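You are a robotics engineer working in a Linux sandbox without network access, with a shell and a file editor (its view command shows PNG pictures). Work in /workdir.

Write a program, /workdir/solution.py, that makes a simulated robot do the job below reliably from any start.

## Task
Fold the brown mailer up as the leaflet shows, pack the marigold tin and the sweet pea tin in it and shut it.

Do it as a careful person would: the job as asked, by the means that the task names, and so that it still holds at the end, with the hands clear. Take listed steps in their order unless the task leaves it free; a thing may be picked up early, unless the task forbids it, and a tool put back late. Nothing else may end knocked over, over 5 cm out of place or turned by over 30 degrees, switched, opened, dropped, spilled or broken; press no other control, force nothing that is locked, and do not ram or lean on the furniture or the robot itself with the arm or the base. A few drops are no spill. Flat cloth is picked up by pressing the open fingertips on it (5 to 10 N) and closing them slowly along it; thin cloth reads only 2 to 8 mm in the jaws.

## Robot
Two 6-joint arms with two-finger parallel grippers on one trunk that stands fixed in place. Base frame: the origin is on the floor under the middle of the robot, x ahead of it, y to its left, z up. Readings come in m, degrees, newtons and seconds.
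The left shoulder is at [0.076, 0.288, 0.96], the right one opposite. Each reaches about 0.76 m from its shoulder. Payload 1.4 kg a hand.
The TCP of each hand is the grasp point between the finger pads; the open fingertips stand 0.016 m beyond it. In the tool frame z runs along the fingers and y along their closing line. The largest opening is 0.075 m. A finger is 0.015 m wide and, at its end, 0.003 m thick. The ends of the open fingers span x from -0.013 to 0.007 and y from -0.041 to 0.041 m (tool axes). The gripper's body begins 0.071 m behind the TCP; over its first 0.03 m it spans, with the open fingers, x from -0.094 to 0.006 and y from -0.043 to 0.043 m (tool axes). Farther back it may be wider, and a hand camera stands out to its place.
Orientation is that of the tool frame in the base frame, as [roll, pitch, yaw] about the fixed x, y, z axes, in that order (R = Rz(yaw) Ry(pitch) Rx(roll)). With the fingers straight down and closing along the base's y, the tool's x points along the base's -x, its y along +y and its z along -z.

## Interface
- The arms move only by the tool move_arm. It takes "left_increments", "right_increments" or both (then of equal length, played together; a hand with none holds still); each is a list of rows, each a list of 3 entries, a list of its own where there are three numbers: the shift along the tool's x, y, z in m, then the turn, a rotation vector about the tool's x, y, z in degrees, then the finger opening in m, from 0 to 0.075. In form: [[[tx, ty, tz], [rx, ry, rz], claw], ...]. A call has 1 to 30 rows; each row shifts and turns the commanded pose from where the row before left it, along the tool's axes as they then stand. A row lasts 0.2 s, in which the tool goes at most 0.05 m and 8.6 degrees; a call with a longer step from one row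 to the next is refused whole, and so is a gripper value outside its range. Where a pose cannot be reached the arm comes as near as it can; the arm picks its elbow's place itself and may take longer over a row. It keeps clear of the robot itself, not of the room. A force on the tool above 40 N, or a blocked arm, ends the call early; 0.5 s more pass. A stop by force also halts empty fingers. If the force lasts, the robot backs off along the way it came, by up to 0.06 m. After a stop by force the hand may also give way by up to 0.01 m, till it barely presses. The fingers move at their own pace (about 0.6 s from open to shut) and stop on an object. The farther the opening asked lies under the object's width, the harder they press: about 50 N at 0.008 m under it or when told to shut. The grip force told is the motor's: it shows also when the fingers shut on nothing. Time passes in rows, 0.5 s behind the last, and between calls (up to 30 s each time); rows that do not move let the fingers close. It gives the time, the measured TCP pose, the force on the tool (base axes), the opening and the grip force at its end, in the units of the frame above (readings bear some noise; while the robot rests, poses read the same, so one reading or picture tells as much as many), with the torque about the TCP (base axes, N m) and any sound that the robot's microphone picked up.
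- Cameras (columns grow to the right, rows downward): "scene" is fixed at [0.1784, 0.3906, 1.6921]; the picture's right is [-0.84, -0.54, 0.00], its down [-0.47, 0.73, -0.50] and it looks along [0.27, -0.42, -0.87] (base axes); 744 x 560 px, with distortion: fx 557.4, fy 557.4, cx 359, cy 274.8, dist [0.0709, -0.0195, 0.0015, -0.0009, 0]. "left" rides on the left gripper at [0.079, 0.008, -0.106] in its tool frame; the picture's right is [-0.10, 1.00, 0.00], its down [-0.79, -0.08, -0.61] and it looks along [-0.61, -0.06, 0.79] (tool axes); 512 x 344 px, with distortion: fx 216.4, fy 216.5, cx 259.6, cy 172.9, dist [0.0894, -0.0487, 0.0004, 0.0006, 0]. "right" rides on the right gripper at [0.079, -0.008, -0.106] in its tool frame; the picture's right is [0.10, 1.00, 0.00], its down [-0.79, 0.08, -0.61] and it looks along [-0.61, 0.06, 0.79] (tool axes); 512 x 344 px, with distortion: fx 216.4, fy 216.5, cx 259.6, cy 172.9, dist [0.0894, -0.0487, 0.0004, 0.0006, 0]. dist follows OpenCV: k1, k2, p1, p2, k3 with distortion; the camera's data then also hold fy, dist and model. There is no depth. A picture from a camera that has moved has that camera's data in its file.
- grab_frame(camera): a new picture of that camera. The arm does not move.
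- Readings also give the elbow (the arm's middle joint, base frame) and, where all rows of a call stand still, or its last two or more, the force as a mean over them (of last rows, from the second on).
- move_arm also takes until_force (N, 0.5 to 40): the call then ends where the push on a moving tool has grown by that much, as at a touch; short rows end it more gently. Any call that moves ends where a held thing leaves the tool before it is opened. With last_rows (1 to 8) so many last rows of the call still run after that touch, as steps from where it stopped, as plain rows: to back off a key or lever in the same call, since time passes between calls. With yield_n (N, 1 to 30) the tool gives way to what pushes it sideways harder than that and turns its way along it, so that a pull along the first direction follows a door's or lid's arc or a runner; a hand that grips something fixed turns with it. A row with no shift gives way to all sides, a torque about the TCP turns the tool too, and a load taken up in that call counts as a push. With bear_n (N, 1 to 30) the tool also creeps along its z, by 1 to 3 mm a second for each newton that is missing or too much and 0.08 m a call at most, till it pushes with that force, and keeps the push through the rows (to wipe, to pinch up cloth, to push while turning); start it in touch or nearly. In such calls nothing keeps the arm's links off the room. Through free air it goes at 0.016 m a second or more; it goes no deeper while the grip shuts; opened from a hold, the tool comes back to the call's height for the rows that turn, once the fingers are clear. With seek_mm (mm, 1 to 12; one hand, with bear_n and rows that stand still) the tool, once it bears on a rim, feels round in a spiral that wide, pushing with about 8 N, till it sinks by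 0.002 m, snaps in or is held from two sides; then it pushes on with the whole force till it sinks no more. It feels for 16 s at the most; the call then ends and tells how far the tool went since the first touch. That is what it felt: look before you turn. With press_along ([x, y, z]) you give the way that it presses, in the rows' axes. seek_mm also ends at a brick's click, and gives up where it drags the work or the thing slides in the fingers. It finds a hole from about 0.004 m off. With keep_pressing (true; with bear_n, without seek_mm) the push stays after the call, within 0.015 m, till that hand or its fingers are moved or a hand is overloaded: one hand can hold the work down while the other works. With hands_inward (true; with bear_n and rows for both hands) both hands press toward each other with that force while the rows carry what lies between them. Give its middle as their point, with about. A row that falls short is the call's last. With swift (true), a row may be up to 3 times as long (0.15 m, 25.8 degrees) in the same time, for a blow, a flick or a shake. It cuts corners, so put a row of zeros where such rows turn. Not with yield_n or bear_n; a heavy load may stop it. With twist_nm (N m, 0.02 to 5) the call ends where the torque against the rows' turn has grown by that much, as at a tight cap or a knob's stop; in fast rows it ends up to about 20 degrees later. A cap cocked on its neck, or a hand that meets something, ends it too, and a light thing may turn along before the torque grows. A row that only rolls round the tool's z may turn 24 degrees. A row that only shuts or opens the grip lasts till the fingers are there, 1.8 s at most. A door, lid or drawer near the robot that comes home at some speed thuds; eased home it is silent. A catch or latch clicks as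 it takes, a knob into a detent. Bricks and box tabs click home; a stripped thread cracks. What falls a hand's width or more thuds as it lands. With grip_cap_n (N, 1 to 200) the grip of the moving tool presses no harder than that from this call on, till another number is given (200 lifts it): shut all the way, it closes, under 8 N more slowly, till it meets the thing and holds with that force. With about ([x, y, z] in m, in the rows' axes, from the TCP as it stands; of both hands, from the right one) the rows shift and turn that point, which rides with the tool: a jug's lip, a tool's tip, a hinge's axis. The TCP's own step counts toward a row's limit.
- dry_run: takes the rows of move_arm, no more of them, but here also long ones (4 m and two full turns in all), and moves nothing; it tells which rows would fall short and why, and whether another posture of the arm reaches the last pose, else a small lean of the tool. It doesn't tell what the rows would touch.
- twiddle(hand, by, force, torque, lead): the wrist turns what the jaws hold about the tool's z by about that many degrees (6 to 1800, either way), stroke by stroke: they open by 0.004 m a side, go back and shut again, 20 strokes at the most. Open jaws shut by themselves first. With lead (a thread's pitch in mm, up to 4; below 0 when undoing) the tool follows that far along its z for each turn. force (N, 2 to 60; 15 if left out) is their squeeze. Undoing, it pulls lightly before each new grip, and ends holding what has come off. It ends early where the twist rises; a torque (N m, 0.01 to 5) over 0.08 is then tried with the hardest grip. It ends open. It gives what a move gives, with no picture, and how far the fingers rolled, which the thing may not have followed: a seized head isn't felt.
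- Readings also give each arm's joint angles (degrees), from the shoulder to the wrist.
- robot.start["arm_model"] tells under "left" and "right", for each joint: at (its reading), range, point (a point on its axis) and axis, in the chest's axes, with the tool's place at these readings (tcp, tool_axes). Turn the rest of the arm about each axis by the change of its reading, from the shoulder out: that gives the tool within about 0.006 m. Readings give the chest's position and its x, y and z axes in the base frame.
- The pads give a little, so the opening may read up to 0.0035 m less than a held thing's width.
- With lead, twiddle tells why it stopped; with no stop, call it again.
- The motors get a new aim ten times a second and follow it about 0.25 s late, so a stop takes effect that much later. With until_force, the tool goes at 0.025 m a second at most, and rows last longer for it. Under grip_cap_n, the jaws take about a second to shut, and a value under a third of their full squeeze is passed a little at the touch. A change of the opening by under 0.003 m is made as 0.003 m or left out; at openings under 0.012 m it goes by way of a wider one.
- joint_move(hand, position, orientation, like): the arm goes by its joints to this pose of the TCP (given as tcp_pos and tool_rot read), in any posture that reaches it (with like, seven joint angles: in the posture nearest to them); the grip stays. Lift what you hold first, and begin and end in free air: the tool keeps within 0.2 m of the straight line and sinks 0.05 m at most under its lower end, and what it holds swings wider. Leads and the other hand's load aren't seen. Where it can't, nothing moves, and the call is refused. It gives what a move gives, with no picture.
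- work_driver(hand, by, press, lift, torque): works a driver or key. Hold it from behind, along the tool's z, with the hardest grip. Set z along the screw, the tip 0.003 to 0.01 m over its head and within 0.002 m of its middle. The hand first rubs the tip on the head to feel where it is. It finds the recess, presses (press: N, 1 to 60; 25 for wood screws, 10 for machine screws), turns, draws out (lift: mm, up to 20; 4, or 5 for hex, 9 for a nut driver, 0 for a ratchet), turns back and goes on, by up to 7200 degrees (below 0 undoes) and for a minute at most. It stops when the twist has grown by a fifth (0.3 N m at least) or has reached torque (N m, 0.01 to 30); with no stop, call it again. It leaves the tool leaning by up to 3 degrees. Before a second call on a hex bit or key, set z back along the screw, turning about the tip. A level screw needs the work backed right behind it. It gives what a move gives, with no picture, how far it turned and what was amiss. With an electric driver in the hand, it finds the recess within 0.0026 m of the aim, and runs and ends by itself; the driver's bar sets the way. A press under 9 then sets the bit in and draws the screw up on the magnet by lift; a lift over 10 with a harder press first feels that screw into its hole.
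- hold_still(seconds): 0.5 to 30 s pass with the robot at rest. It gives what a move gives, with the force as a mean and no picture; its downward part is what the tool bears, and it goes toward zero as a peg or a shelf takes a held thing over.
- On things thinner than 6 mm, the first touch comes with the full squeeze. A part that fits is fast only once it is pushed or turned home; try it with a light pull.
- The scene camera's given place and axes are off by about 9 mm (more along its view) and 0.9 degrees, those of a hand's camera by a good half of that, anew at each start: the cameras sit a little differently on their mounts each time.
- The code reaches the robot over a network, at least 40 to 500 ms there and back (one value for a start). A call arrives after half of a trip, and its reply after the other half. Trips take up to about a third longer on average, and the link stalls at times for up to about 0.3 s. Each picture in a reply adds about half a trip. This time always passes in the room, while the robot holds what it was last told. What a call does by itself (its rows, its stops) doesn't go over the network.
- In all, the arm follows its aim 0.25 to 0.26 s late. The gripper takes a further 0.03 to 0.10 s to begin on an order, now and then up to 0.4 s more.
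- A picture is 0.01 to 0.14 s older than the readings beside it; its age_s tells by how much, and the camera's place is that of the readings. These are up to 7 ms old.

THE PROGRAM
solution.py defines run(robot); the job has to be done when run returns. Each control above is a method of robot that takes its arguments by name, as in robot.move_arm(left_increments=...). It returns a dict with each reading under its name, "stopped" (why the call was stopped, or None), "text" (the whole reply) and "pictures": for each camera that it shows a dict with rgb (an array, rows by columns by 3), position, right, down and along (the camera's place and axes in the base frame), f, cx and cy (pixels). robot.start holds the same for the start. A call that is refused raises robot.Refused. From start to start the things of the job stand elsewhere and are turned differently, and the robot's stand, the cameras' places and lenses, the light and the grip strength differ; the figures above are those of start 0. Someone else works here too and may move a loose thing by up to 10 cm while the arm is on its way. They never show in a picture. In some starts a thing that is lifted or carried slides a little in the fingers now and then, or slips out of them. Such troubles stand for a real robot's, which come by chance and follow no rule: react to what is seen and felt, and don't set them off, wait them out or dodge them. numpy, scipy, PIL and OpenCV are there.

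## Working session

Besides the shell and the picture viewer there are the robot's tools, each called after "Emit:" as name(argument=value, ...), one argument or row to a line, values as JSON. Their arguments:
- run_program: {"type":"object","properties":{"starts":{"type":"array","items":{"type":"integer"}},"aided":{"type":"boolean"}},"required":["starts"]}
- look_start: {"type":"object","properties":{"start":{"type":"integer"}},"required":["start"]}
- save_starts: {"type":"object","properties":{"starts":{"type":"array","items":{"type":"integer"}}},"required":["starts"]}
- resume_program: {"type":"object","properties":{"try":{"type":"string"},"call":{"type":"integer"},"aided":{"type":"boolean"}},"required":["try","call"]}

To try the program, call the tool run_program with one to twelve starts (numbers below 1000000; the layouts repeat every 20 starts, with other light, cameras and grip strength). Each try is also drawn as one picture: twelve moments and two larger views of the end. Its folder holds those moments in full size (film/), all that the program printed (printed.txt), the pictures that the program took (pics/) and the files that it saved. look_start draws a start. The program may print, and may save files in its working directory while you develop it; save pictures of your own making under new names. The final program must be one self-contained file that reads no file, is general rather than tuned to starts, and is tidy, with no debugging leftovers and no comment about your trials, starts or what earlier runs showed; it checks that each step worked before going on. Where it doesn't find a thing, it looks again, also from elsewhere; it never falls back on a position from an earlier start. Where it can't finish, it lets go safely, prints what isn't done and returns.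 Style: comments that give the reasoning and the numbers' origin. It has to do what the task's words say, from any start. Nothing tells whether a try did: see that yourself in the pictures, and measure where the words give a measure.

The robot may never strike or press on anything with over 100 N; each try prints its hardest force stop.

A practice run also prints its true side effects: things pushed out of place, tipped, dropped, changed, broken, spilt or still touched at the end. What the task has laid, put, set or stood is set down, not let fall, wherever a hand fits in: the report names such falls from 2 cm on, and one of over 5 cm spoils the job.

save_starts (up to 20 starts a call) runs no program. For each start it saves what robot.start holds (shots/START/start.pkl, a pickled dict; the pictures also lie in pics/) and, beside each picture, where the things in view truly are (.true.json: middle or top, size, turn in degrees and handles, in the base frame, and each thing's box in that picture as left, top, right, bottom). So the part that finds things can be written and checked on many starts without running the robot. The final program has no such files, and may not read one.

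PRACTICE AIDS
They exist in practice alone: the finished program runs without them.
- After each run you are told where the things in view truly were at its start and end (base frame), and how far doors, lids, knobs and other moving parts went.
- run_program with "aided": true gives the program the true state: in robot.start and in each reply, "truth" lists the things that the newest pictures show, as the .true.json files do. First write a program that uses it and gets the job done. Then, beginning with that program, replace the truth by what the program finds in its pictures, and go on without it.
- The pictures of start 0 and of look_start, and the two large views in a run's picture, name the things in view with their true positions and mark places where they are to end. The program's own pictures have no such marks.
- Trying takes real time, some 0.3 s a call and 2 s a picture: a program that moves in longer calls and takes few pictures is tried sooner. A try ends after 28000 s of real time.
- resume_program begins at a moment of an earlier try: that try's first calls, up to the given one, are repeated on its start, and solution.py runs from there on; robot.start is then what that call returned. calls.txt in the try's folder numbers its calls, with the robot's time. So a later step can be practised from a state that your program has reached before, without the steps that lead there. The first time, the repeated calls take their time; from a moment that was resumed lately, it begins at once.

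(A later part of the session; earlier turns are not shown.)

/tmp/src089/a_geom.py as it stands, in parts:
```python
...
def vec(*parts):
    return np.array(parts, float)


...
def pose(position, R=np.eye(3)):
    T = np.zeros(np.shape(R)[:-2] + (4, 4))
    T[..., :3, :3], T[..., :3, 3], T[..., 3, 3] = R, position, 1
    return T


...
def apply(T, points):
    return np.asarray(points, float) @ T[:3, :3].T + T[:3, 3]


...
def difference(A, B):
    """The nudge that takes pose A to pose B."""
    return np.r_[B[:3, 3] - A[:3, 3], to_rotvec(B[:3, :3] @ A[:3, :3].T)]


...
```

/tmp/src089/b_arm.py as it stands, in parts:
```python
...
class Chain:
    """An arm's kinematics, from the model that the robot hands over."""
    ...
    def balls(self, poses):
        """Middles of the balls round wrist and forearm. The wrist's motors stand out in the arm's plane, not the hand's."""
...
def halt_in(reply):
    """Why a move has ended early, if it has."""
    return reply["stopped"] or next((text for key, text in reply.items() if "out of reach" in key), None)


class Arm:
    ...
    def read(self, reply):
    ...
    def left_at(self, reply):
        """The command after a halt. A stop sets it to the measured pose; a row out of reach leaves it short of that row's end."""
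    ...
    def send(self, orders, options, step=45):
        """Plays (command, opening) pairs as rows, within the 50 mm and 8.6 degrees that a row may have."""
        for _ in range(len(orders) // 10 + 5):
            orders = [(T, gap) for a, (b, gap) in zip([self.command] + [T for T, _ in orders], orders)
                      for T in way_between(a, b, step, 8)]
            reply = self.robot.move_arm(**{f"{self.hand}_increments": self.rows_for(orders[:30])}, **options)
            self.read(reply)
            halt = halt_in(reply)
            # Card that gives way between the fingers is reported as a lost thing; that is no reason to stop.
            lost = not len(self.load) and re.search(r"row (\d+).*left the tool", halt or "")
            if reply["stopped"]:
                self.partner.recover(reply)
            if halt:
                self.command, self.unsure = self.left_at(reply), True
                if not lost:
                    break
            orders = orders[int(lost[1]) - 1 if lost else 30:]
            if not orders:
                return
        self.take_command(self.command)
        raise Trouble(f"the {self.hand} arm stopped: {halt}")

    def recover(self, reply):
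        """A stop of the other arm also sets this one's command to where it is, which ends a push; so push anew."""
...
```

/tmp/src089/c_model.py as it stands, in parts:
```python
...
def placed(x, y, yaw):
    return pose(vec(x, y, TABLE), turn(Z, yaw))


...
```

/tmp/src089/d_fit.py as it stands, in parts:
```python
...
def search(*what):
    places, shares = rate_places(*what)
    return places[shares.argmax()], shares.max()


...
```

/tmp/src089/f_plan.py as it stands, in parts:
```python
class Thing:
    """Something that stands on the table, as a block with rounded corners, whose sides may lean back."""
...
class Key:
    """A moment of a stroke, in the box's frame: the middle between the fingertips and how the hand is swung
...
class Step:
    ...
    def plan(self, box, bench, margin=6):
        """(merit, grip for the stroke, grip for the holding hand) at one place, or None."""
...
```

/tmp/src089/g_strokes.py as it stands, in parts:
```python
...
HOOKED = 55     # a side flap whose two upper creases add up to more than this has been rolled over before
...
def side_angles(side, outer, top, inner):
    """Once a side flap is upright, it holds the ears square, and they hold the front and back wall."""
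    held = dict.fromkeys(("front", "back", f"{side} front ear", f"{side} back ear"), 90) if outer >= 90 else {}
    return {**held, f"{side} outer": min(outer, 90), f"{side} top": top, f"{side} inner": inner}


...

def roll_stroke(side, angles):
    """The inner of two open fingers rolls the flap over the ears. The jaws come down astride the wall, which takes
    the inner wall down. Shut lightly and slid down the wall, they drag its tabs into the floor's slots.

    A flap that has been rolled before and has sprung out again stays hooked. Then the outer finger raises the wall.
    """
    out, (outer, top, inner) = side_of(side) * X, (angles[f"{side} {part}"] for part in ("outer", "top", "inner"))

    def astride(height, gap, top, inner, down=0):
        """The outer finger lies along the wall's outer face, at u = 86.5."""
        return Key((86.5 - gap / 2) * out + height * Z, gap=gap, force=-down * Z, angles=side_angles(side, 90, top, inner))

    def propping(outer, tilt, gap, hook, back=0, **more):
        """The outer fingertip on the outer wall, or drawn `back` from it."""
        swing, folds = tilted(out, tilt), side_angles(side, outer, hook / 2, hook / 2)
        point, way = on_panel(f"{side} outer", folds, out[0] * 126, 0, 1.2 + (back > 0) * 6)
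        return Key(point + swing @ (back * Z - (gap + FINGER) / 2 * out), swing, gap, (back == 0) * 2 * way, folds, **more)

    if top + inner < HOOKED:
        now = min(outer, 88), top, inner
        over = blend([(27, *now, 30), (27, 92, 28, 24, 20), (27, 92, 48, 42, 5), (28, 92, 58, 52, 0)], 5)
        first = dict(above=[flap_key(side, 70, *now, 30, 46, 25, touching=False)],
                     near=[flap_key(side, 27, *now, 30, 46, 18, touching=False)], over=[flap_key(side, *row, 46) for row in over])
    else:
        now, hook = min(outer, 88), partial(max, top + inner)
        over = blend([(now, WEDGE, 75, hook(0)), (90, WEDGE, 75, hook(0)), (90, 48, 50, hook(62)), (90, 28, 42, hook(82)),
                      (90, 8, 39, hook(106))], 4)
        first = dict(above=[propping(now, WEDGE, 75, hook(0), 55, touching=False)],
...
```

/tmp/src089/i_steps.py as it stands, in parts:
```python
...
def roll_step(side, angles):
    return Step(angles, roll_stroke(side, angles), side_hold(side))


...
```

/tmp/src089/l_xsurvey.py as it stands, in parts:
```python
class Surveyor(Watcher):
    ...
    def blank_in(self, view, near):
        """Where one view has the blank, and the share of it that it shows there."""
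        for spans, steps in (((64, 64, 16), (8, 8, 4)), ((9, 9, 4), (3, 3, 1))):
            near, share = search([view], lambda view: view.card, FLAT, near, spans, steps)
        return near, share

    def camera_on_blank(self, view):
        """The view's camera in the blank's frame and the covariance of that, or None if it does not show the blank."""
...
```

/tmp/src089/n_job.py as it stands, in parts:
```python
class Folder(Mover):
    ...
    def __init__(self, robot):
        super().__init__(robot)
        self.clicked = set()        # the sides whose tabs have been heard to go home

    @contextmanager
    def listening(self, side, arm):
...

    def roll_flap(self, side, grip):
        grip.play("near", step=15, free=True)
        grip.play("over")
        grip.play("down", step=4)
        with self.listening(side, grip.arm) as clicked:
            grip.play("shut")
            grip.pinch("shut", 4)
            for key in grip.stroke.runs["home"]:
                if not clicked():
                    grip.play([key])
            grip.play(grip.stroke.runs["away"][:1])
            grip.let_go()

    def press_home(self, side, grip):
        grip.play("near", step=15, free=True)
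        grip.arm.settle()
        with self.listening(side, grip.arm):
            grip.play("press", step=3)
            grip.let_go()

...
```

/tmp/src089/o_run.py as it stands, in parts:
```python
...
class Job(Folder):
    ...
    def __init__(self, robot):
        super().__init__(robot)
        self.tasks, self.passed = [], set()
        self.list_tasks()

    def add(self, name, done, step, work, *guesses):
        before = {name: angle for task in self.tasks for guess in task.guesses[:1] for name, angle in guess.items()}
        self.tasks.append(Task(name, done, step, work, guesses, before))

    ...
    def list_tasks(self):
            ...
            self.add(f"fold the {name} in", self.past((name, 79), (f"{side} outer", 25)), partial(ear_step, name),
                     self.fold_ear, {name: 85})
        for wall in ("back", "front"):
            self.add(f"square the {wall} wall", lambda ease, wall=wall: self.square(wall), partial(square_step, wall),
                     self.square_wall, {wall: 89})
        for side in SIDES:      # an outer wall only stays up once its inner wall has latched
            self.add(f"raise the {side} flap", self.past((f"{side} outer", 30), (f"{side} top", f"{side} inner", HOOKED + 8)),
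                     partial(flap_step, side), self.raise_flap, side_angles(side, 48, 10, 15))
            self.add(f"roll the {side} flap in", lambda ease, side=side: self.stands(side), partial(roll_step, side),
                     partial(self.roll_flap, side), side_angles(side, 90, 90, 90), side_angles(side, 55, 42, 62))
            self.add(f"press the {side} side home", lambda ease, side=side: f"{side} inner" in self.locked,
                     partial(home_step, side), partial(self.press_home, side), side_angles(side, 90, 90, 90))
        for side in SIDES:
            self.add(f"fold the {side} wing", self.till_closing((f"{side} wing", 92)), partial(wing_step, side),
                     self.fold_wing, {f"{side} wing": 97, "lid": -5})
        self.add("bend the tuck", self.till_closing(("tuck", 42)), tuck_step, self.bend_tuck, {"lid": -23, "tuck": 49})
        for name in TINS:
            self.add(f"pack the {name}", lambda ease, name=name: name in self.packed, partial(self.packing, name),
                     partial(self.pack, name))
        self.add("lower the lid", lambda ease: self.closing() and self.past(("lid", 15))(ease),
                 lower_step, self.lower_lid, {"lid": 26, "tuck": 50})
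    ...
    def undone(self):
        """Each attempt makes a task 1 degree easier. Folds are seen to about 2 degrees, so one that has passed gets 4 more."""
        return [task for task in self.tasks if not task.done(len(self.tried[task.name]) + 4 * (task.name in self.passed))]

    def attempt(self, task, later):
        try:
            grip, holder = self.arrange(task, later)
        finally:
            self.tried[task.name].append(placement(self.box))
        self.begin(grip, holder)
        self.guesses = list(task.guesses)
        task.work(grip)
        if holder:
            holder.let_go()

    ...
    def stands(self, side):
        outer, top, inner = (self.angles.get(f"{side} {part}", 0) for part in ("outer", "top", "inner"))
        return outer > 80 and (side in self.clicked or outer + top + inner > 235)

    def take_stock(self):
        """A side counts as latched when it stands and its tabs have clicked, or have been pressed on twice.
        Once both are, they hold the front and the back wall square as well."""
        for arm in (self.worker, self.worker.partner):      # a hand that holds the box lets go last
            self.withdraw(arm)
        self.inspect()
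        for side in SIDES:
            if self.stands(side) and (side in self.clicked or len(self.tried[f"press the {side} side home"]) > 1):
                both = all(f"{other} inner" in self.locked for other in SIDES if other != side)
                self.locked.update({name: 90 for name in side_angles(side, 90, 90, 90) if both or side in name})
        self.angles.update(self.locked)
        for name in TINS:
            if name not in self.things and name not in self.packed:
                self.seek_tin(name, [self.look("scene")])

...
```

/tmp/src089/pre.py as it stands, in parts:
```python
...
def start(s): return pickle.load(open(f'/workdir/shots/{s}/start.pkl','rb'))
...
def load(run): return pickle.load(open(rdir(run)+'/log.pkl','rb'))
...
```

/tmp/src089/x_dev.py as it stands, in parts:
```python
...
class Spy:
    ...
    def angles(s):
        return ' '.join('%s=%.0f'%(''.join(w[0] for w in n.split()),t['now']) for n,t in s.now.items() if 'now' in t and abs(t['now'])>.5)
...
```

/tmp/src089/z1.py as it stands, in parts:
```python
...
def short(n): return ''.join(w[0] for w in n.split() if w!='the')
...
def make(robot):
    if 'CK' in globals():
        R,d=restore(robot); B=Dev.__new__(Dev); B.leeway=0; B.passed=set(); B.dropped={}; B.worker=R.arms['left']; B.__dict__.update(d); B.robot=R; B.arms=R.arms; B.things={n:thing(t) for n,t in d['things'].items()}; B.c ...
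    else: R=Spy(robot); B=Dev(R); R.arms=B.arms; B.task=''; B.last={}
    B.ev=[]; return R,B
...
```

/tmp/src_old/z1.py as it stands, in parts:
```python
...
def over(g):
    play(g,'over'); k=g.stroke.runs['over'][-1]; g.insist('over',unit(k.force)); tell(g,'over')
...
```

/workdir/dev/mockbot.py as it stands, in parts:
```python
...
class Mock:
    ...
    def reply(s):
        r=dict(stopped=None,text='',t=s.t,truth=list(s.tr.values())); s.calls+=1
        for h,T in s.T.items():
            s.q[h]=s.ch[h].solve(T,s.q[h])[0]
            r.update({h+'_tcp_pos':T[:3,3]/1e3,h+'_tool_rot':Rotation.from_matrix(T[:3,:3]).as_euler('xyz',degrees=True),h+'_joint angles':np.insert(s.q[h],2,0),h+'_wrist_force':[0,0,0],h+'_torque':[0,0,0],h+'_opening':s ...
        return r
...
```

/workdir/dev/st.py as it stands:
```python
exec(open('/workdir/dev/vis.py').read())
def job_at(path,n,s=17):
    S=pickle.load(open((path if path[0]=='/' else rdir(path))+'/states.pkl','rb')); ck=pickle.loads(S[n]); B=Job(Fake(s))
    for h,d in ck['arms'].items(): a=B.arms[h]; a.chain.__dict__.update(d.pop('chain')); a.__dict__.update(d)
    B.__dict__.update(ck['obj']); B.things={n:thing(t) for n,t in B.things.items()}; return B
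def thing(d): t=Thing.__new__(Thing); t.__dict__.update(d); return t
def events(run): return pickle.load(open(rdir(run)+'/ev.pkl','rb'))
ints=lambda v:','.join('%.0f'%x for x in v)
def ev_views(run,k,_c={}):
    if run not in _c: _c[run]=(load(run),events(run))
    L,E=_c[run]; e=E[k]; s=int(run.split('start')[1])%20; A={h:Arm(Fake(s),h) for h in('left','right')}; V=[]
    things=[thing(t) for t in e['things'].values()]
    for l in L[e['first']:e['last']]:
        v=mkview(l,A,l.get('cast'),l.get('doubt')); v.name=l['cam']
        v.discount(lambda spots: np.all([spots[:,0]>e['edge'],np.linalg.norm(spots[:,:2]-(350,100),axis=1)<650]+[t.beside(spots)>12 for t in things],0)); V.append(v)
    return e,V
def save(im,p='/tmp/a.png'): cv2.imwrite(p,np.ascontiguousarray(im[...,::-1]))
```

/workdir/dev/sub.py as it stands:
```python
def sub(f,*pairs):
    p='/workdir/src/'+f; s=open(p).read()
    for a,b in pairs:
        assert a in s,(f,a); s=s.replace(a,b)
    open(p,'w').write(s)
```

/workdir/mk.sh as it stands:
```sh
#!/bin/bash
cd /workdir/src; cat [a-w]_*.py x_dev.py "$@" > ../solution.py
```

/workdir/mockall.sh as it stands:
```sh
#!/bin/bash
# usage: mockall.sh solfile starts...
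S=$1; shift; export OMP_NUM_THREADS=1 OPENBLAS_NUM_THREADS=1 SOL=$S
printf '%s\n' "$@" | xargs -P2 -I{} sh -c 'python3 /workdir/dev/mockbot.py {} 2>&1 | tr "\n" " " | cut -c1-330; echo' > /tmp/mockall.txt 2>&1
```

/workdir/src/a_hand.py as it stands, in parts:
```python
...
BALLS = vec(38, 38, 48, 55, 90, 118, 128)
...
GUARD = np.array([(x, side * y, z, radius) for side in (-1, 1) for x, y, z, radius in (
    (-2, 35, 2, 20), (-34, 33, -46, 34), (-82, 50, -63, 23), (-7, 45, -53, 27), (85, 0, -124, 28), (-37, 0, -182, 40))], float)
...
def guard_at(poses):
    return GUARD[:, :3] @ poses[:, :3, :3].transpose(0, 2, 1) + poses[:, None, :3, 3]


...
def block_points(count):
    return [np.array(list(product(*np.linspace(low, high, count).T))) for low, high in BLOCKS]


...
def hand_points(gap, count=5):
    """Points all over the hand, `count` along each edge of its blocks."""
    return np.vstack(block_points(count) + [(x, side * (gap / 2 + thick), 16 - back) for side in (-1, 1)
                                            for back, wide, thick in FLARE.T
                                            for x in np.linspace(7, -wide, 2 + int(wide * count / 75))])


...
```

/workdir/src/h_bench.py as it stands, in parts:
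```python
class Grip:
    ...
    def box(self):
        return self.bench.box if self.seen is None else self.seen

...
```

```bash
cd /workdir; cat > /tmp/dg.py <<'E'
exec(open('/workdir/dev/st.py').read())
rows=[]; ex=0
for d in sorted(glob.glob('/workdir/runs/08[5-9]_*')):
    try: M=pickle.load(open(d+'/mov.pkl','rb'))
    except Exception: continue
    s=int(d.split('start')[1])%20; C={h:Chain(start(s),h) for h in('left','right')}
    for i,m in enumerate(M[:-1]):
        if m['name']!='move_arm' or len(m['cmd'])<2: continue
        r=m['r']; h=halt_in(r)
        if h and 'left the tool' in h and not ex: print(h); ex=1
        if h and 'other arm' not in h: continue
        cmd=m['cmd'] if not h else M[i+1]['cmd']
        told={k:pose(1000*np.array(r[k+'_tcp_pos']),Rotation.from_euler('xyz',r[k+'_tool_rot'],degrees=True).as_matrix()) for k in C}
        if np.linalg.norm(told['left'][:3,3]-told['right'][:3,3])>400: continue
        mv=m['hand'][0]; ot='left' if mv=='right' else 'right'
        rows.append(dict(run=d[-11:],n=m['n'],halt=bool(h),mv=mv,cmd=m['cmd'],told=told,s=s,h=h,gap={k:r[k+'_opening']*1000 for k in C}))
pickle.dump(rows,open('/tmp/rows.pkl','wb')); print(len(rows))
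def gg(a,b):
    A,B=guard_at(a[None])[0],guard_at(b[None])[0]; D=cdist(A,B)-GUARD[:,3:]-GUARD[:,3]; k=np.unravel_index(D.argmin(),D.shape); return D.min(),(k[0]%6,k[1]%6)
ok=[]
for x in rows:
    mv=x['mv']; ot='left' if mv=='right' else 'right'
    if x['halt']:
        print(x['run'],x['n'],mv,'told-told %.0f %s'%gg(x['told'][mv],x['told'][ot]),'told-cmd %.0f %s'%gg(x['told'][mv],x['cmd'][ot]),'end cmd-cmd %.0f %s'%gg(x['cmd'][mv],x['cmd'][ot]),'windup',ints(difference(x['told'][ot],x['cmd'][ot])),x['h'][-32:])
    else: ok.append((gg(x['cmd'][mv],x['cmd'][ot]),gg(x['cmd'][mv],x['told'][ot]),x['run'],x['n']))
ok.sort(key=lambda t:t[0][0])
for t in ok[:14]: print('ok','%.0f %s'%t[0],'%.0f'%t[1][0],t[2],t[3])
print(np.percentile([t[0][0] for t in ok],[1,2,5,10,20]))
E
python3 /tmp/dg.py | sed 's/np.int64//g' | cut -c1-200
```

```text
stopped in row 5 (right hand): the held thing left the tool; the commanded pose is now the measured one
5647
089_start74 260 right told-told -26 ((0), (1)) told-cmd -7 ((0), (1)) end cmd-cmd -43 ((1), (2)) windup -4,8,-23,1,-0,0 hort by 0.006 m and 0.0 degrees)
089_start74 261 right told-told -26 ((0), (1)) told-cmd -6 ((0), (1)) end cmd-cmd -8 ((0), (2)) windup -4,8,-23,1,-0,0 hort by 0.012 m and 1.0 degrees)
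089_start74 262 right told-told -26 ((0), (1)) told-cmd -7 ((0), (1)) end cmd-cmd 36 ((0), (5)) windup -4,8,-23,1,-0,0 hort by 0.007 m and 0.0 degrees)
089_start74 263 right told-told -26 ((0), (1)) told-cmd -7 ((0), (1)) end cmd-cmd 3 ((0), (5)) windup -4,8,-23,1,-0,0 hort by 0.008 m and 0.0 degrees)
089_start74 264 right told-told -26 ((0), (1)) told-cmd -6 ((0), (1)) end cmd-cmd -29 ((0), (5)) windup -4,8,-23,1,-0,0 hort by 0.008 m and 0.0 degrees)
089_start74 265 right told-told -26 ((0), (1)) told-cmd -6 ((0), (1)) end cmd-cmd 23 ((0), (2)) windup -4,8,-23,1,-0,0 hort by 0.009 m and 1.0 degrees)
089_start74 266 left told-told -26 ((1), (0)) told-cmd -26 ((2), (1)) end cmd-cmd -26 ((1), (0)) windup -1,7,-2,0,-1,0 hort by 0.006 m and 0.0 degrees)
089_start75 333 right told-told -30 ((1), (1)) told-cmd -23 ((0), (1)) end cmd-cmd -51 ((3), (1)) windup -27,4,-30,0,6,0 hort by 0.005 m and 1.0 degrees)
089_start75 391 right told-told -34 ((1), (1)) told-cmd -13 ((1), (1)) end cmd-cmd -44 ((1), (1)) windup -21,1,-27,-1,4,1 hort by 0.005 m and 1.0 degrees)
089_start79 406 right told-told 4 ((0), (5)) told-cmd 6 ((0), (5)) end cmd-cmd 16 ((0), (5)) windup -33,2,-29,-0,7,-0 hort by 0.012 m and 2.0 degrees)
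089_start79 1120 left told-told -2 ((0), (2)) told-cmd -6 ((0), (2)) end cmd-cmd 1 ((0), (2)) windup 3,3,5,1,-1,0 short by 0.01 m and 2.0 degrees)
ok -50 ((3), (1)) -43 089_start72 275
ok -50 ((1), (2)) -27 088_start40 325
ok -49 ((1), (1)) -42 088_start47 319
ok -49 ((1), (1)) -36 089_start62 276
ok -48 ((1), (1)) -38 088_start47 320
ok -47 ((1), (2)) -26 088_start40 326
ok -47 ((3), (1)) -47 089_start72 274
ok -47 ((1), (1)) -48 088_start47 318
ok -47 ((1), (1)) -15 089_start79 390
ok -46 ((1), (2)) -25 088_start40 327
ok -46 ((1), (1)) -37 088_start42 354
ok -46 ((3), (3)) -30 088_start43 286
ok -45 ((1), (1)) -20 089_start69 358
ok -45 ((3), (1)) -36 088_start53 308
[-28.1 -15.6  -4.8   4.9  23.8]
```

```bash
cd /workdir; cat > /tmp/dg2.py <<'E'
exec(open('/workdir/dev/st.py').read())
rows=pickle.load(open('/tmp/rows.pkl','rb')); CH={}
def parts(T,gap,ch):
    b=block_points(9); P={'body':b[0],'motor':b[1],'cam':b[2],'fing':hand_points(round(gap),9)[3*729:]}
    P={k:apply(T,v) for k,v in P.items()}; return P,ch.balls(T[None])[0]
def near(x,a,b):
    mv=x['mv']; ot='left' if mv=='right' else 'right'; C=CH.setdefault(x['s'],{h:Chain(start(x['s']),h) for h in('left','right')}) if x['s'] not in CH else CH[x['s']]
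    (P,pb),(Q,qb)=parts(a,x['gap'][mv],C[mv]),parts(b,x['gap'][ot],C[ot]); o=[]
    for k,p in P.items():
        for m,q in Q.items(): o.append((cdist(p,q).min(),k+'-'+m))
        D=cdist(p,qb).min(0)-BALLS; o.append((D.min(),k+'-ball%d'%D.argmin()))
    for m,q in Q.items(): D=cdist(q,pb).min(0)-BALLS; o.append((D.min(),'ball%d-'%D.argmin()+m))
    D=cdist(pb,qb)-BALLS-BALLS[:,None]; o.append((D.min(),'balls%s'%str(np.unravel_index(D.argmin(),D.shape))))
    return sorted(o)
fmt=lambda o:' '.join('%s %.0f'%(k,d) for d,k in o[:4])
ok=[]
for x in rows:
    mv=x['mv']; ot='left' if mv=='right' else 'right'
    if x['halt']:
        if x['n'] not in(262,263,264,265): print(x['run'],x['n'],fmt(near(x,x['told'][mv],x['told'][ot])),'| vs cmd',fmt(near(x,x['told'][mv],x['cmd'][ot])[:2]))
    elif np.linalg.norm(apply(x['told'][mv],(-30,0,-70))-apply(x['told'][ot],(-30,0,-70)))<200 and x['run'][:3] in('088','089'): ok.append((near(x,x['told'][mv],x['told'][ot]),x))
ok.sort(key=lambda t:t[0][0][0]); seen=set()
for o,x in ok:
    if (x['run'],x['n']//30) not in seen and len(seen)<22: seen.add((x['run'],x['n']//30)); print('ok',x['run'],x['n'],fmt(o))
E
python3 /tmp/dg2.py | sed 's/np.int64//g' | cut -c1-200
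```

```text
089_start74 260 body-ball1 11 fing-body 12 fing-fing 18 motor-ball1 19 | vs cmd body-ball1 -3 fing-body 10
089_start74 261 body-ball1 11 fing-body 12 fing-fing 18 motor-ball1 19 | vs cmd body-ball1 -3 fing-body 10
089_start74 266 ball1-body 11 body-fing 12 fing-fing 18 ball1-motor 19 | vs cmd body-fing 6 ball1-body 7
089_start75 333 ball1-motor 13 balls((1), (2)) 19 body-body 22 fing-body 24 | vs cmd balls((1), (3)) 0 fing-body 4
089_start75 391 ball1-motor 5 fing-body 10 body-body 11 balls((1), (2)) 12 | vs cmd balls((1), (2)) -2 fing-body 1
089_start79 406 balls((1), (5)) 4 body-ball4 16 fing-motor 30 fing-ball4 30 | vs cmd balls((1), (5)) -2 body-ball4 2
089_start79 1120 fing-ball1 21 body-ball1 23 motor-ball1 42 fing-body 45 | vs cmd fing-ball1 18 body-ball1 20
ok 089_start62 725 balls((0), (1)) -12 motor-ball1 -1 body-fing 5 body-body 8
ok 088_start47 789 fing-ball1 -10 fing-body 8 fing-fing 11 body-ball1 16
ok 089_start63 744 balls((1), (1)) -6 ball1-motor 27 ball1-body 27 body-body 35
ok 089_start72 273 balls((1), (1)) -5 body-body 3 fing-fing 10 fing-body 13
ok 089_start75 430 ball1-motor -5 body-body 1 balls((1), (0)) 1 fing-fing 1
ok 089_start69 770 balls((1), (1)) -5 body-body 27 fing-fing 31 fing-body 34
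ok 088_start46 794 balls((1), (1)) -5 body-body 28 ball1-motor 30 fing-body 32
ok 088_start53 754 balls((1), (1)) 1 ball1-body 26 body-body 29 ball1-motor 33
ok 088_start56 410 cam-body 1 cam-motor 15 cam-fing 18 body-body 28
ok 088_start56 368 fing-body 1 fing-fing 2 body-body 16 fing-motor 21
ok 089_start69 315 balls((1), (1)) 1 body-body 7 fing-fing 15 fing-body 19
ok 089_start79 1144 fing-body 1 fing-fing 8 fing-motor 20 body-body 21
ok 088_start44 675 balls((0), (1)) 1 motor-ball1 12 body-fing 12 fing-fing 14
ok 089_start71 404 cam-body 1 cam-motor 18 fing-fing 36 cam-fing 37
ok 089_start68 470 cam-body 1 cam-motor 3 cam-fing 33 fing-fing 36
ok 088_start56 724 fing-fing 1 fing-body 6 body-ball1 22 fing-ball1 35
ok 089_start74 678 balls((1), (1)) 2 fing-body 34 body-body 34 fing-fing 42
ok 088_start40 713 balls((1), (1)) 2 motor-ball1 35 body-body 38 body-ball1 43
ok 088_start46 774 body-ball1 2 fing-body 12 motor-ball1 16 body-motor 20
ok 089_start75 575 cam-body 2 cam-cam 15 cam-motor 25 cam-fing 28
ok 089_start69 289 balls((1), (1)) 2 body-body 7 fing-fing 15 fing-body 20
ok 089_start74 775 fing-fing 2 fing-body 11 cam-ball1 21 fing-motor 42
```

```bash
cd /workdir; cat src/l_xsurvey.py src/e_flat.py
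```

```text
class Surveyor(Watcher):
    """Finds what is on the table, and measures the robot against the flat blank."""

    def __init__(self, robot):
        super().__init__(robot)
        self.packed = {}        # where in the box each tin has been seen
        self.dropped = {}       # where a tin has slipped out of the hand

    def survey(self):
        for _ in range(4):
            try:
                self.find_blank()
                return self.find_things(self.measure_arms())
            except Trouble as trouble:
                print(f"Looking again: {trouble}.")
            for arm in self.arms.values():
                self.withdraw(arm)
        raise Trouble("the things on the table could not be made out")

    def measure_arms(self):
        """Calibrates both arms and the scene camera, and returns the views. They disagree if the blank is moved meanwhile."""
        shots, touches, views = [], [], []
        for arm in self.arms.values():
            self.park(arm.partner)
            postures = [arm.chain.home]
            for distances in [(340, 420)] * 2 + [(210, 260, 340)] * 6:
                views += self.add_shot(arm, distances, postures, shots)
                self.box, misses = calibrate(shots, touches, self.box)
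            if sum(shot[0] is arm and miss < 6 for shot, miss in zip(shots, misses)) < 5 or sum(np.greater(misses, 6)) > 2:
                raise Trouble("the pictures of the flat mailer do not agree with each other")
            shots = list(compress(shots, np.less(misses, 6)))
            touches.append(self.touch(arm))
            self.box = calibrate(shots, touches, self.box)[0]
        for arm in self.arms.values():
            self.park(arm)
            self.doubts[arm.hand] = (1, 0.25)
        for view in views:
            view.camera = self.box @ view.camera
        seen = self.camera_on_blank(self.look("scene"))
        if seen:
            self.scene, self.doubts["scene"] = self.box @ seen[0], (4, 0.4)
        return views

    def find_things(self, views):
        """The table's edge, the leaflet beyond the blank, and the tins on their board."""
        x, y, _ = placement(self.box)
        views.append(self.look("scene"))
        self.edge = find_edge(views, (x, y))
        leaflet = find_leaflet(views[-1:], (x + 300, y, 0))
        if leaflet is None:
            leaflet = find_leaflet([self.look_at(vec(x + 250, y, TABLE + 60), distances=(450, 520))[1]], (x + 300, y, 0))
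        if leaflet is not None:
            self.things["leaflet"] = Thing(leaflet @ pose(200 * X), vec(200, 220), 4, 280, 0.5)
        for name in TINS:
            self.seek_tin(name, views[-1:])
        a, b = (self.things[name].place[:2, 3] for name in TINS)
        self.things["board"] = Thing(placed(*(a + b) / 2, angle_of(*b - a) + 90), vec(55, 100), 0, BOARD)
        self.note_board(self.look_at(vec(*(a + b) / 2, TABLE))[1])

    def note_board(self, view):
        board = self.things.get("board")
        place = board and find_board([view], placement(board.place))
        if place is not None:
            board.place = place

    def note_tin(self, name, view, near, span):
        """Looks for a tin round a place; it stands on the board, unless it is seen off it, or in the box."""
        for find in [find_tin] + [find_upturned_tin] * (name in self.dropped):
            foot, place = BOARD, find(name, view, near, span, BOARD)
            if place is not None and "board" in self.things and self.things["board"].beside(place[:3, 3]) > 0:
                foot, place = 0, find(name, view, place[:2, 3], 24, 0)
            if place is not None:
                break
        else:
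            return None
        self.things[name], spot = Thing(place, vec(0, 0), TIN_RADIUS, foot + TIN_HEIGHT), apply(inverse(self.box), place[:3, 3])
        self.packed.pop(name, None)
        if (abs(spot[:2]) < (60, 33)).all():       # the inside, less a tin's radius, and 7 mm for what is seen amiss
            self.packed[name] = spot
            del self.things[name]
        return place[:3, 3]

    def seek_tin(self, name, views):
        """Finds a tin roughly in these views or in new ones from all over the table, and then from close by:
        from straight above, but at a slant if it has fallen and may be upside down."""
        fallen = [self.dropped[name]] * 2 if name in self.dropped else []
        liking = lambda arm, poses: (20 if fallen else -20) * (poses @ arm.mount)[:, 2, 2]
        far = (self.look_at(vec(max(x, self.edge + 150), y, TABLE), distances=(400, 460))[1]
               for x, y in [*fallen, *product((350, 520), (-150, -350, 100, 350))])
        for view in chain(views, far):
            near = self.note_tin(name, view, (self.edge + 250, 0), 480)
            if near is not None:
                view = self.look_at(near + 30 * Z, distances=(230, 300, 400), liking=liking)[1]
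                self.note_board(view)
                if self.note_tin(name, view, near[:2], 60) is not None:
                    return
            self.things.pop(name, None)
            self.packed.pop(name, None)
        raise Trouble(f"the {name} is nowhere to be seen")

    def find_blank(self):
        """Each camera is still some cm off in its own way, and the blank looks much the same when turned by a third.
        So its likeliest places are tried in each view by itself, and the best must be borne out by the edges."""
        views = [self.look("scene")]
        for arm in self.arms.values():
            self.park(arm)
        for x, y in ((330, 150), (330, 400), (330, -150), (450, 100)):
            arm, view = self.look_at(vec(x, y, TABLE), distances=(400, 460), liking=lambda arm, poses: -poses[:, 0, 3] / 20)
            views += [view, self.look("scene")]
            self.park(arm)
            places = best_few(*rate_places(views, attrgetter("card"), FLAT, (380, 100, 0), (210, 420, 174), (21, 21, 12)), 10)
            found = max(([(*self.blank_in(view, place), view) for view in views] for place in places),
                        key=lambda found: sum(map(itemgetter(1), found)))
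            place, share, view = max(found, key=itemgetter(1))
            self.box = placed(*place)
            if share > 0.4 and self.camera_on_blank(copy(view)):
                # Till the leaflet is found, the hands keep to this side of the blank's far end.
                self.things["leaflet"] = Thing(placed(place[0] + 500, place[1], 0), vec(300, 600), 0, 330, 0.3)
                return
        raise Trouble("the mailer is nowhere to be seen")

    def blank_in(self, view, near):
        """Where one view has the blank, and the share of it that it shows there."""
        for spans, steps in (((64, 64, 16), (8, 8, 4)), ((9, 9, 4), (3, 3, 1))):
            near, share = search([view], lambda view: view.card, FLAT, near, spans, steps)
        return near, share

    def camera_on_blank(self, view):
        """The view's camera in the blank's frame and the covariance of that, or None if it does not show the blank."""
        place, share = self.blank_in(view, placement(self.box))
        view.camera = self.box @ inverse(placed(*place)) @ view.camera
        shape, covariance, (view,) = fit(Shape(self.box, {}), [view], FIXED, (30, 30, 24, 18, 14, 10, 7, 5, 3, 2, 2))
        agreed, count = agreement(shape, [view])
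        if share > 0.25 and agreed > 0.6 and count > 50:
            return inverse(self.box) @ view.camera, covariance[-6:, -6:]
        return None

    def add_shot(self, arm, distances, postures, shots):
        """Looks at the blank in a posture that differs as much as may be from the earlier ones.
        Returns the view, if it is any good, with its camera in the blank's frame."""
        unlike = lambda arm, poses: cdist(*(q * vec(1, 1, 1, 1, 1, 0.35) for q in (arm.chain.rough(poses)[0], postures))).min(1) / 3
        view = self.look_at(apply(self.box, 30 * Y), [arm], distances, unlike)[1]
        postures.append(arm.q)
        seen = self.camera_on_blank(view)
        if seen:
            # The joints' play adds about 1 mm and 0.3 degrees to what the picture leaves open.
            weights = np.linalg.inv(np.linalg.cholesky(seen[1] + np.diag(np.repeat((1, 0.3), 3) ** 2)))
            marks = fingertip_marks(arm.gap)
            pixels = [find_fingertip(view.picture, near) for near in project(view.picture, arm.mount, marks)]
            found = [pixel is not None for pixel in pixels]
            shots.append((arm, arm.q, seen[0], weights, marks[found], np.reshape(list(compress(pixels, found)), (-1, 2)), view.picture))
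            view.camera = seen[0]
        return [view] if seen else []

    def touch(self, arm):
        """Sets the shut fingertips lightly on the card, which tells their length."""
        stroke = floor_hold(product((-110, 0, 110), (-30, 30)))
        plan = Step({}, stroke, hands=[arm.hand]).plan(self.box, self, -100)
        if not plan:
            raise Trouble(f"the {arm.hand} hand cannot reach the mailer")
        grip = plan[1]
        grip.come()
        grip.play("near", step=20, free=True)
        arm.settle()
        grip.play([Key(CARD * Z, force=-4 * Z)], step=3)
        touch = arm, arm.q, apply(inverse(grip.chosen), apply(grip.chosen, 16 * Z) * [1, 1, 0])
        grip.play("away", step=10)
        return touch


def fingertip_marks(gap):
    """The fingertips' corners that stand highest in the hand camera's picture, in the tool's frame."""
    return np.array([[6.2, side * (gap / 2 + 1.2), 16] for side in (-1, 1)])


def find_fingertip(picture, near):
    """The top of the dark finger that reaches up to about this pixel, or None."""
    grey = picture["rgb"].astype(np.float32).mean(2)
    x, y = np.round(near).astype(int)
    patch = cv2.resize(grey[y - 16:y + 26, x - 16:x + 16], None, fx=4, fy=4, interpolation=cv2.INTER_CUBIC)
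    dark, light = np.percentile(patch[-24:], 12), np.median(patch[:24])
    labels = cv2.connectedComponents((patch < (dark + light) / 2).astype(np.uint8))[1]
    if light < 1.4 * dark or not labels[-1].any():
        return None
    finger = labels == np.bincount(labels[-1][labels[-1] > 0]).argmax()
    top = np.argmax(finger.sum(1) >= 6)
    if top == 0:
        return None
    return vec(x - 16 + (np.nonzero(finger[top:top + 6])[1].mean() + 0.5) / 4 - 0.5, y - 16 + top / 4 - 0.5)


def calibrate(shots, touches, box):
    """Fits the arms' joint offsets, camera mounts and finger lengths, and returns the flat blank's place
    with how many mm each shot is left off.

    A shot is (arm, joints, camera as seen in the blank's frame, its information, fingertips' marks and pixels, picture),
    a touch is (arm, joints, the tool's point that was on the card).
    """
    arms = list(dict.fromkeys(shot[0] for shot in shots))
    spread = np.tile([1.5, 1.5, 1.5, 2.5, 2.5, 2.5, 4, 4, 4, 0.7, 0.7, 0.7, 2], len(arms))     # by the robot's data sheet

    def misses(x):
        for arm, own in zip(arms, x[3:].reshape(-1, 13)):
            arm.offset, arm.mount, arm.extra = own[:6], nudge(arm.given_mount, own[6:12]), own[12]
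        out = [x[3:] / spread]
        for arm, q, camera, weights, marks, pixels, picture in shots:
            out.append(weights @ difference(arm.chain.forward(q + arm.offset) @ arm.mount, placed(*x[:3]) @ camera))
            out.append((project(picture, arm.mount, marks) - pixels).ravel() / 1.5)
        for arm, q, point in touches:
            out.append([(apply(arm.chain.forward(q + arm.offset), point + arm.extra * Z)[2] - TABLE - CARD) / 0.3])
        return np.concatenate(out)

    first = [placement(box)] + [np.r_[arm.offset, difference(arm.given_mount, arm.mount), arm.extra] for arm in arms]
    best = least_squares(misses, np.concatenate(first), loss="soft_l1", f_scale=2).x
    misses(best)
    box = placed(*best[:3])
    return box, [np.linalg.norm(apply(arm.chain.forward(q + arm.offset) @ arm.mount @ inverse(camera), FLAT) - apply(box, FLAT), axis=1).mean()
                 for arm, q, camera, *_ in shots]
```

```bash
cd /workdir; cat > /tmp/e.py <<'E'
exec(open('/workdir/dev/sub.py').read())
sub('l_xsurvey.py',('''            found = max(([(*self.blank_in(view, place), view) for view in views] for place in places),
                        key=lambda found: sum(map(itemgetter(1), found)))
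            place, share, view = max(found, key=itemgetter(1))
            self.box = placed(*place)
            if share > 0.4 and self.camera_on_blank(copy(view)):
                # Till the leaflet is found, the hands keep to this side of the blank's far end.
                self.things["leaflet"] = Thing(placed(place[0] + 500, place[1], 0), vec(300, 600), 0, 330, 0.3)
                return
''','''            found = [[(*self.blank_in(view, place), view) for view in views] for place in places]
            for sights in sorted(found, key=lambda sights: -sum(map(itemgetter(1), sights)))[:3]:
                place, share, view = max(sights, key=itemgetter(1))
                self.box = placed(*place)
                if share > 0.4 and self.camera_on_blank(copy(view)):
                    # Till the leaflet is found, the hands keep to this side of the blank's far end.
                    self.things["leaflet"] = Thing(placed(place[0] + 500, place[1], 0), vec(300, 600), 0, 330, 0.3)
                    return
'''),("and the best must be borne out by the edges","and one of the best must be borne out by the edges"))
sub('b_arm.py',('''        """Plays (command, opening) pairs as rows, within the 50 mm and 8.6 degrees that a row may have."""
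''','''        """Plays (command, opening) pairs as rows, within the 50 mm and 8.6 degrees that a row may have.

        Card that gives way between the fingers is reported as a lost thing; that is no reason to stop.
        Neither is a single jolt to the other hand, which holds the card.
        """
        jolts = 0
'''),('''            # Card that gives way between the fingers is reported as a lost thing; that is no reason to stop.
            lost = not len(self.load) and re.search(r"row (\\d+).*left the tool", halt or "")
''','''            jolts += "force" in (halt or "")
            harmless = not len(self.load) and jolts < 2 and re.search(rf"row (\\d+).*(left the tool|{self.partner.hand} hand)", halt or "")
'''),("                if not lost:\n","                if not harmless:\n"),("orders[int(lost[1]) - 1 if lost else 30:]","orders[int(harmless[1]) - 1 if harmless else 30:]"))
sub('g_strokes.py',('''    A flap that has been rolled before and has sprung out again stays hooked. Then the outer finger raises the wall.
''','''    A flap that has been rolled before and has sprung out again stays hooked. Then the outer finger raises the wall.
    If the side stands and only its tabs have missed their slots, the jaws come straight down.
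'''),('''    if top + inner < HOOKED:
''','''    if upright(side, angles):
        first = dict(above=[Key(66.5 * out + 105 * Z, gap=40, touching=False)],
                     near=[astride(65, 40, top, inner)], over=[astride(50, 40, top, inner)])
    elif top + inner < HOOKED:
'''),("def roll_stroke(",'''def upright(side, angles):
    """Whether a side stands, with its inner wall hanging down inside the box."""
    outer, top, inner = (angles.get(f"{side} {part}", 0) for part in ("outer", "top", "inner"))
    return outer > 80 and outer + top + inner > 235


def roll_stroke('''))
sub('o_run.py',('''            self.add(f"roll the {side} flap in", lambda ease, side=side: self.stands(side), partial(roll_step, side),
                     partial(self.roll_flap, side), side_angles(side, 90, 90, 90), side_angles(side, 55, 42, 62))
            self.add(f"press the {side} side home", lambda ease, side=side: f"{side} inner" in self.locked,
                     partial(home_step, side), partial(self.press_home, side), side_angles(side, 90, 90, 90))
''','''            self.add(f"roll the {side} flap in", partial(self.rolled, side), partial(roll_step, side),
                     partial(self.roll_flap, side), side_angles(side, 90, 90, 90), side_angles(side, 55, 42, 62))
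            self.add(f"press the {side} side home", partial(self.home, side), partial(home_step, side),
                     partial(self.press_home, side), side_angles(side, 90, 90, 90))
'''),('''        outer, top, inner = (self.angles.get(f"{side} {part}", 0) for part in ("outer", "top", "inner"))
        return outer > 80 and (side in self.clicked or outer + top + inner > 235)
''','''        return upright(side, self.angles) or side in self.clicked and self.angles[f"{side} outer"] > 80

    def home(self, side, ease):
        """A side is home when its tabs have clicked. Till then it is pressed and rolled by turns, three times over."""
        return f"{side} inner" in self.locked or len(self.tried[f"press the {side} side home"]) >= 3

    def rolled(self, side, ease):
        return self.stands(side) and (side not in self.pressed or self.home(side, ease))
'''),('''        """A side counts as latched when it stands and its tabs have clicked, or have been pressed on twice.
        Once both are, they hold the front and the back wall square as well."""
        for arm in (self.worker, self.worker.partner):      # a hand that holds the box lets go last
''','''        """A side that stands and has clicked is latched. Once both are, they hold front and back square as well."""
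        # A hand that holds the box lets go last, unless it bars the other's way.
        for arm in (self.worker, self.worker.partner, self.worker):
'''),('''if self.stands(side) and (side in self.clicked or len(self.tried[f"press the {side} side home"]) > 1):''','''if self.stands(side) and side in self.clicked:'''))
sub('n_job.py',('''        self.clicked = set()        # the sides whose tabs have been heard to go home
''','''        self.clicked = set()        # the sides whose tabs have been heard to go home
        self.pressed = set()        # those that have been pressed on since they were rolled
'''),('''    def roll_flap(self, side, grip):
''','''    def roll_flap(self, side, grip):
        self.pressed.discard(side)
'''),('''    def press_home(self, side, grip):
''','''    def press_home(self, side, grip):
        self.pressed.add(side)
'''))
sub('z1.py',("B.dropped={};","B.dropped={}; B.pressed=set();"))
E
python3 /tmp/e.py; grep -n "def send" -A32 src/b_arm.py; cat > /tmp/t.py <<'E'
exec(open('/workdir/dev/st.py').read())
B=job_at('089_start63',655,3); B.pressed={'left'}; print([t.name for t in B.undone()][:3], {short(n):round(a) for n,a in B.angles.items()})
t=time.time(); p=roll_step('left',B.angles).plan(B.box,B); print(p and p[0],time.time()-t)
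E
python3 /tmp/t.py
```

```text
249:    def send(self, orders, options, step=45):
250-        """Plays (command, opening) pairs as rows, within the 50 mm and 8.6 degrees that a row may have.
251-
252-        Card that gives way between the fingers is reported as a lost thing; that is no reason to stop.
253-        Neither is a single jolt to the other hand, which holds the card.
254-        """
255-        jolts = 0
256-        for _ in range(len(orders) // 10 + 5):
257-            orders = [(T, gap) for a, (b, gap) in zip([self.command] + [T for T, _ in orders], orders)
258-                      for T in way_between(a, b, step, 8)]
259-            reply = self.robot.move_arm(**{f"{self.hand}_increments": self.rows_for(orders[:30])}, **options)
260-            self.read(reply)
261-            halt = halt_in(reply)
262-            jolts += "force" in (halt or "")
263-            harmless = not len(self.load) and jolts < 2 and re.search(rf"row (\d+).*(left the tool|{self.partner.hand} hand)", halt or "")
264-            if reply["stopped"]:
265-                self.partner.recover(reply)
266-            if halt:
267-                self.command, self.unsure = self.left_at(reply), True
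268-                if not harmless:
269-                    break
270-            orders = orders[int(harmless[1]) - 1 if harmless else 30:]
271-            if not orders:
272-                return
273-        self.take_command(self.command)
274-        raise Trouble(f"the {self.hand} arm stopped: {halt}")
275-
276-    def recover(self, reply):
277-        """A stop of the other arm also sets this one's command to where it is, which ends a push; so push anew."""
278-        self.read(reply)
279-        wanted, self.command, self.unsure = self.command, self.told, True
280-        if self.push.any():
281-            self.send([(wanted, self.opening)], {}, 15)
['roll the left flap in', 'press the left side home', 'raise the right flap'] {'f': 86, 'b': 86, 'l': -7, 't': 16, 'rbe': 83, 'rfe': 82, 'ri': 15, 'rw': 0, 'lbe': 91, 'lfe': 90, 'lo': 88, 'lt': 53, 'li': 122, 'lw': 0}
0.8808331900869506 3.668910264968872
```

```bash
cd /workdir; cat > /tmp/e.py <<'E'
exec(open('/workdir/dev/sub.py').read())
s=open('/workdir/src/b_arm.py').read(); a=s.index('            jolts += "force"'); b=s.index('            if not orders:\n')
s=s[:a]+'''            if reply["stopped"]:
                self.partner.recover(reply)
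            if halt:
                self.command, self.unsure = self.left_at(reply), True
                row, jolts = re.search(r"row (\\d+)", halt), jolts + ("force" in halt)
                lost = "left the tool" in halt and not len(self.load)
                jolted = f"({self.partner.hand} hand)" in halt and self.partner.push.any() and jolts == 1
                if not (row and (lost or jolted)):
                    break
            orders = orders[int(row[1]) - 1 if halt else 30:]
'''+s[b:]
open('/workdir/src/b_arm.py','w').write(s)
sub('n_job.py',('''        self.pressed = set()        # those that have been pressed on since they were rolled
''',''),('''        self.pressed.discard(side)
''',''),('''        self.pressed.add(side)
''',''))
sub('o_run.py',("(side not in self.pressed or self.home(side, ease))",'''(self.latest != f"press the {side} side home" or self.home(side, ease))'''),
("self.tasks, self.passed = [], set()","self.tasks, self.passed, self.latest = [], set(), None"),
('''    def attempt(self, task, later):
''','''    def attempt(self, task, later):
        self.latest = task.name
'''))
sub('z1.py',("B.pressed=set();","B.latest=None;"))
E
python3 /tmp/e.py; grep -n "flbei" runs/089_start75/story.txt | cut -c1-300; grep -n "frw" runs/089_start75/story.txt | cut -c1-300; grep -h "^[0-9]* \(ll\|sl\)" runs/089_*/story.txt | grep -v "^9[67][37]\|^989\|^1019\|^1047\|^1074\|^1103\|^1130 ll" | cut -c1-200
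```

```text
14:445 flbei ;l 5 ;42 0.70* f=78 b=78 lfe=-22 lbe=88 rfe=-20 rbe=-34 | t+33 TILT1 slid72
27:932 frw ;to 375,30,75 ;l 0~5 ;96 0.79 | ;l 55~5 ;99 0.80 l=4 rw=18 | slid21
28:975 frw ;l 50~5 ;102 0.81 | slid17
29:998 frw ;to 375,90,75 ;l 0~5 ;104 0.81 l=0 | ;l 50~5 ;aim 105 0.51/193 9 ;aim 106 0.72/127 11 ;107 0.79 l=4 |
30:1043 frw ;to 500,180,-165 ;l 0~5 ;109 0.79 | ;r 75~5 ;112 0.83 l=-2 rw=99 |
970 ll ;l 20 ;101 0.79 l=28 | lw-5
986 sl ;l 10 ;104 0.85 l=92 t=88 |
974 ll ;l 30 ;100 0.80 b=91 l=28 |
987 sl ;r 40 ;103 0.85 l=91 t=89 | lw-21
921 ll ;to 375,60,150 ;l 0 ;95 0.75 f=90 | ;l 20 ;97 0.80 l=25 t=50 |
949 sl ;l 10 ;100 0.89 l=92 t=88 |
933 ll ;l 10 ;94 0.87 l=15 |
947 sl ;l 40 ;97 0.90 l=91 t=88 | rw-11
876 ll ;l 30 ;91 0.86 l=28 |
889 sl ;r 40 ;94 0.85 l=91 t=88 | lw-6
1229 ll ;l 20 ;129 0.79 l=21 |
1242 sl ;l 10 ;132 0.85 l=92 t=88 |
1005 ll ;l 20 ;104 0.85 b=91 l=27 |
1018 sl ;l 10 ;107 0.89 l=92 t=88 |
1049 ll ;to 475,90,-150 ;r 30 ;112 0.78 | ;r 40 ;114 0.79 l=19 t=47 |
1078 sl ;to 450,60,120 ;to 450,60,120 ;to 450,30,60 ;l 0~12 ;aim 115 0.61/236 14 ;116 0.72* t=41 | slid84 ;l 40~12 ;aim 117 0.39/97 3 ;! the box is not where it was ['begin', 'begin', 'aim_at_box'] ;1
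1114 sl ;l 30 ;! the left arm stopped: row 20 (row 20: the arm would meet the other arm;short by 0.01 m and 2.0 degrees) ['begin', 'begin', 'come'] ;120 0.80 |
1130 sl ;to 450,30,60 ;r 30 ;123 0.83 l=91 t=88 |
```

```bash
cd /workdir; ./mk.sh z1.py; cp solution.py /tmp/solA.py; time ./mockall.sh /tmp/solA.py 1 19; cat /tmp/mockall.txt
```

```text
CRASH KeyError('left outer') [('finish', 'self.take_stock()'), ('take_stock', 'if self.stands(side) and side in self.clicked:'), ('stands', 'return upright(side, self.angles) or side in self.clicked and self.angles[f"{sid')] 86 calls, cpu 13 again: {} help 0  mock 19 sim 228 s, 62 calls, 24 pics, cpu 13 s 

CRASH KeyError('left outer') [('finish', 'self.take_stock()'), ('take_stock', 'if self.stands(side) and side in self.clicked:'), ('stands', 'return upright(side, self.angles) or side in self.clicked and self.angles[f"{sid')] 98 calls, cpu 58 again: {} help 0  mock 1 sim 267 s, 74 calls, 24 pics, cpu 58 s 

real	0m58.290s
user	1m7.960s
sys	0m4.084s
```

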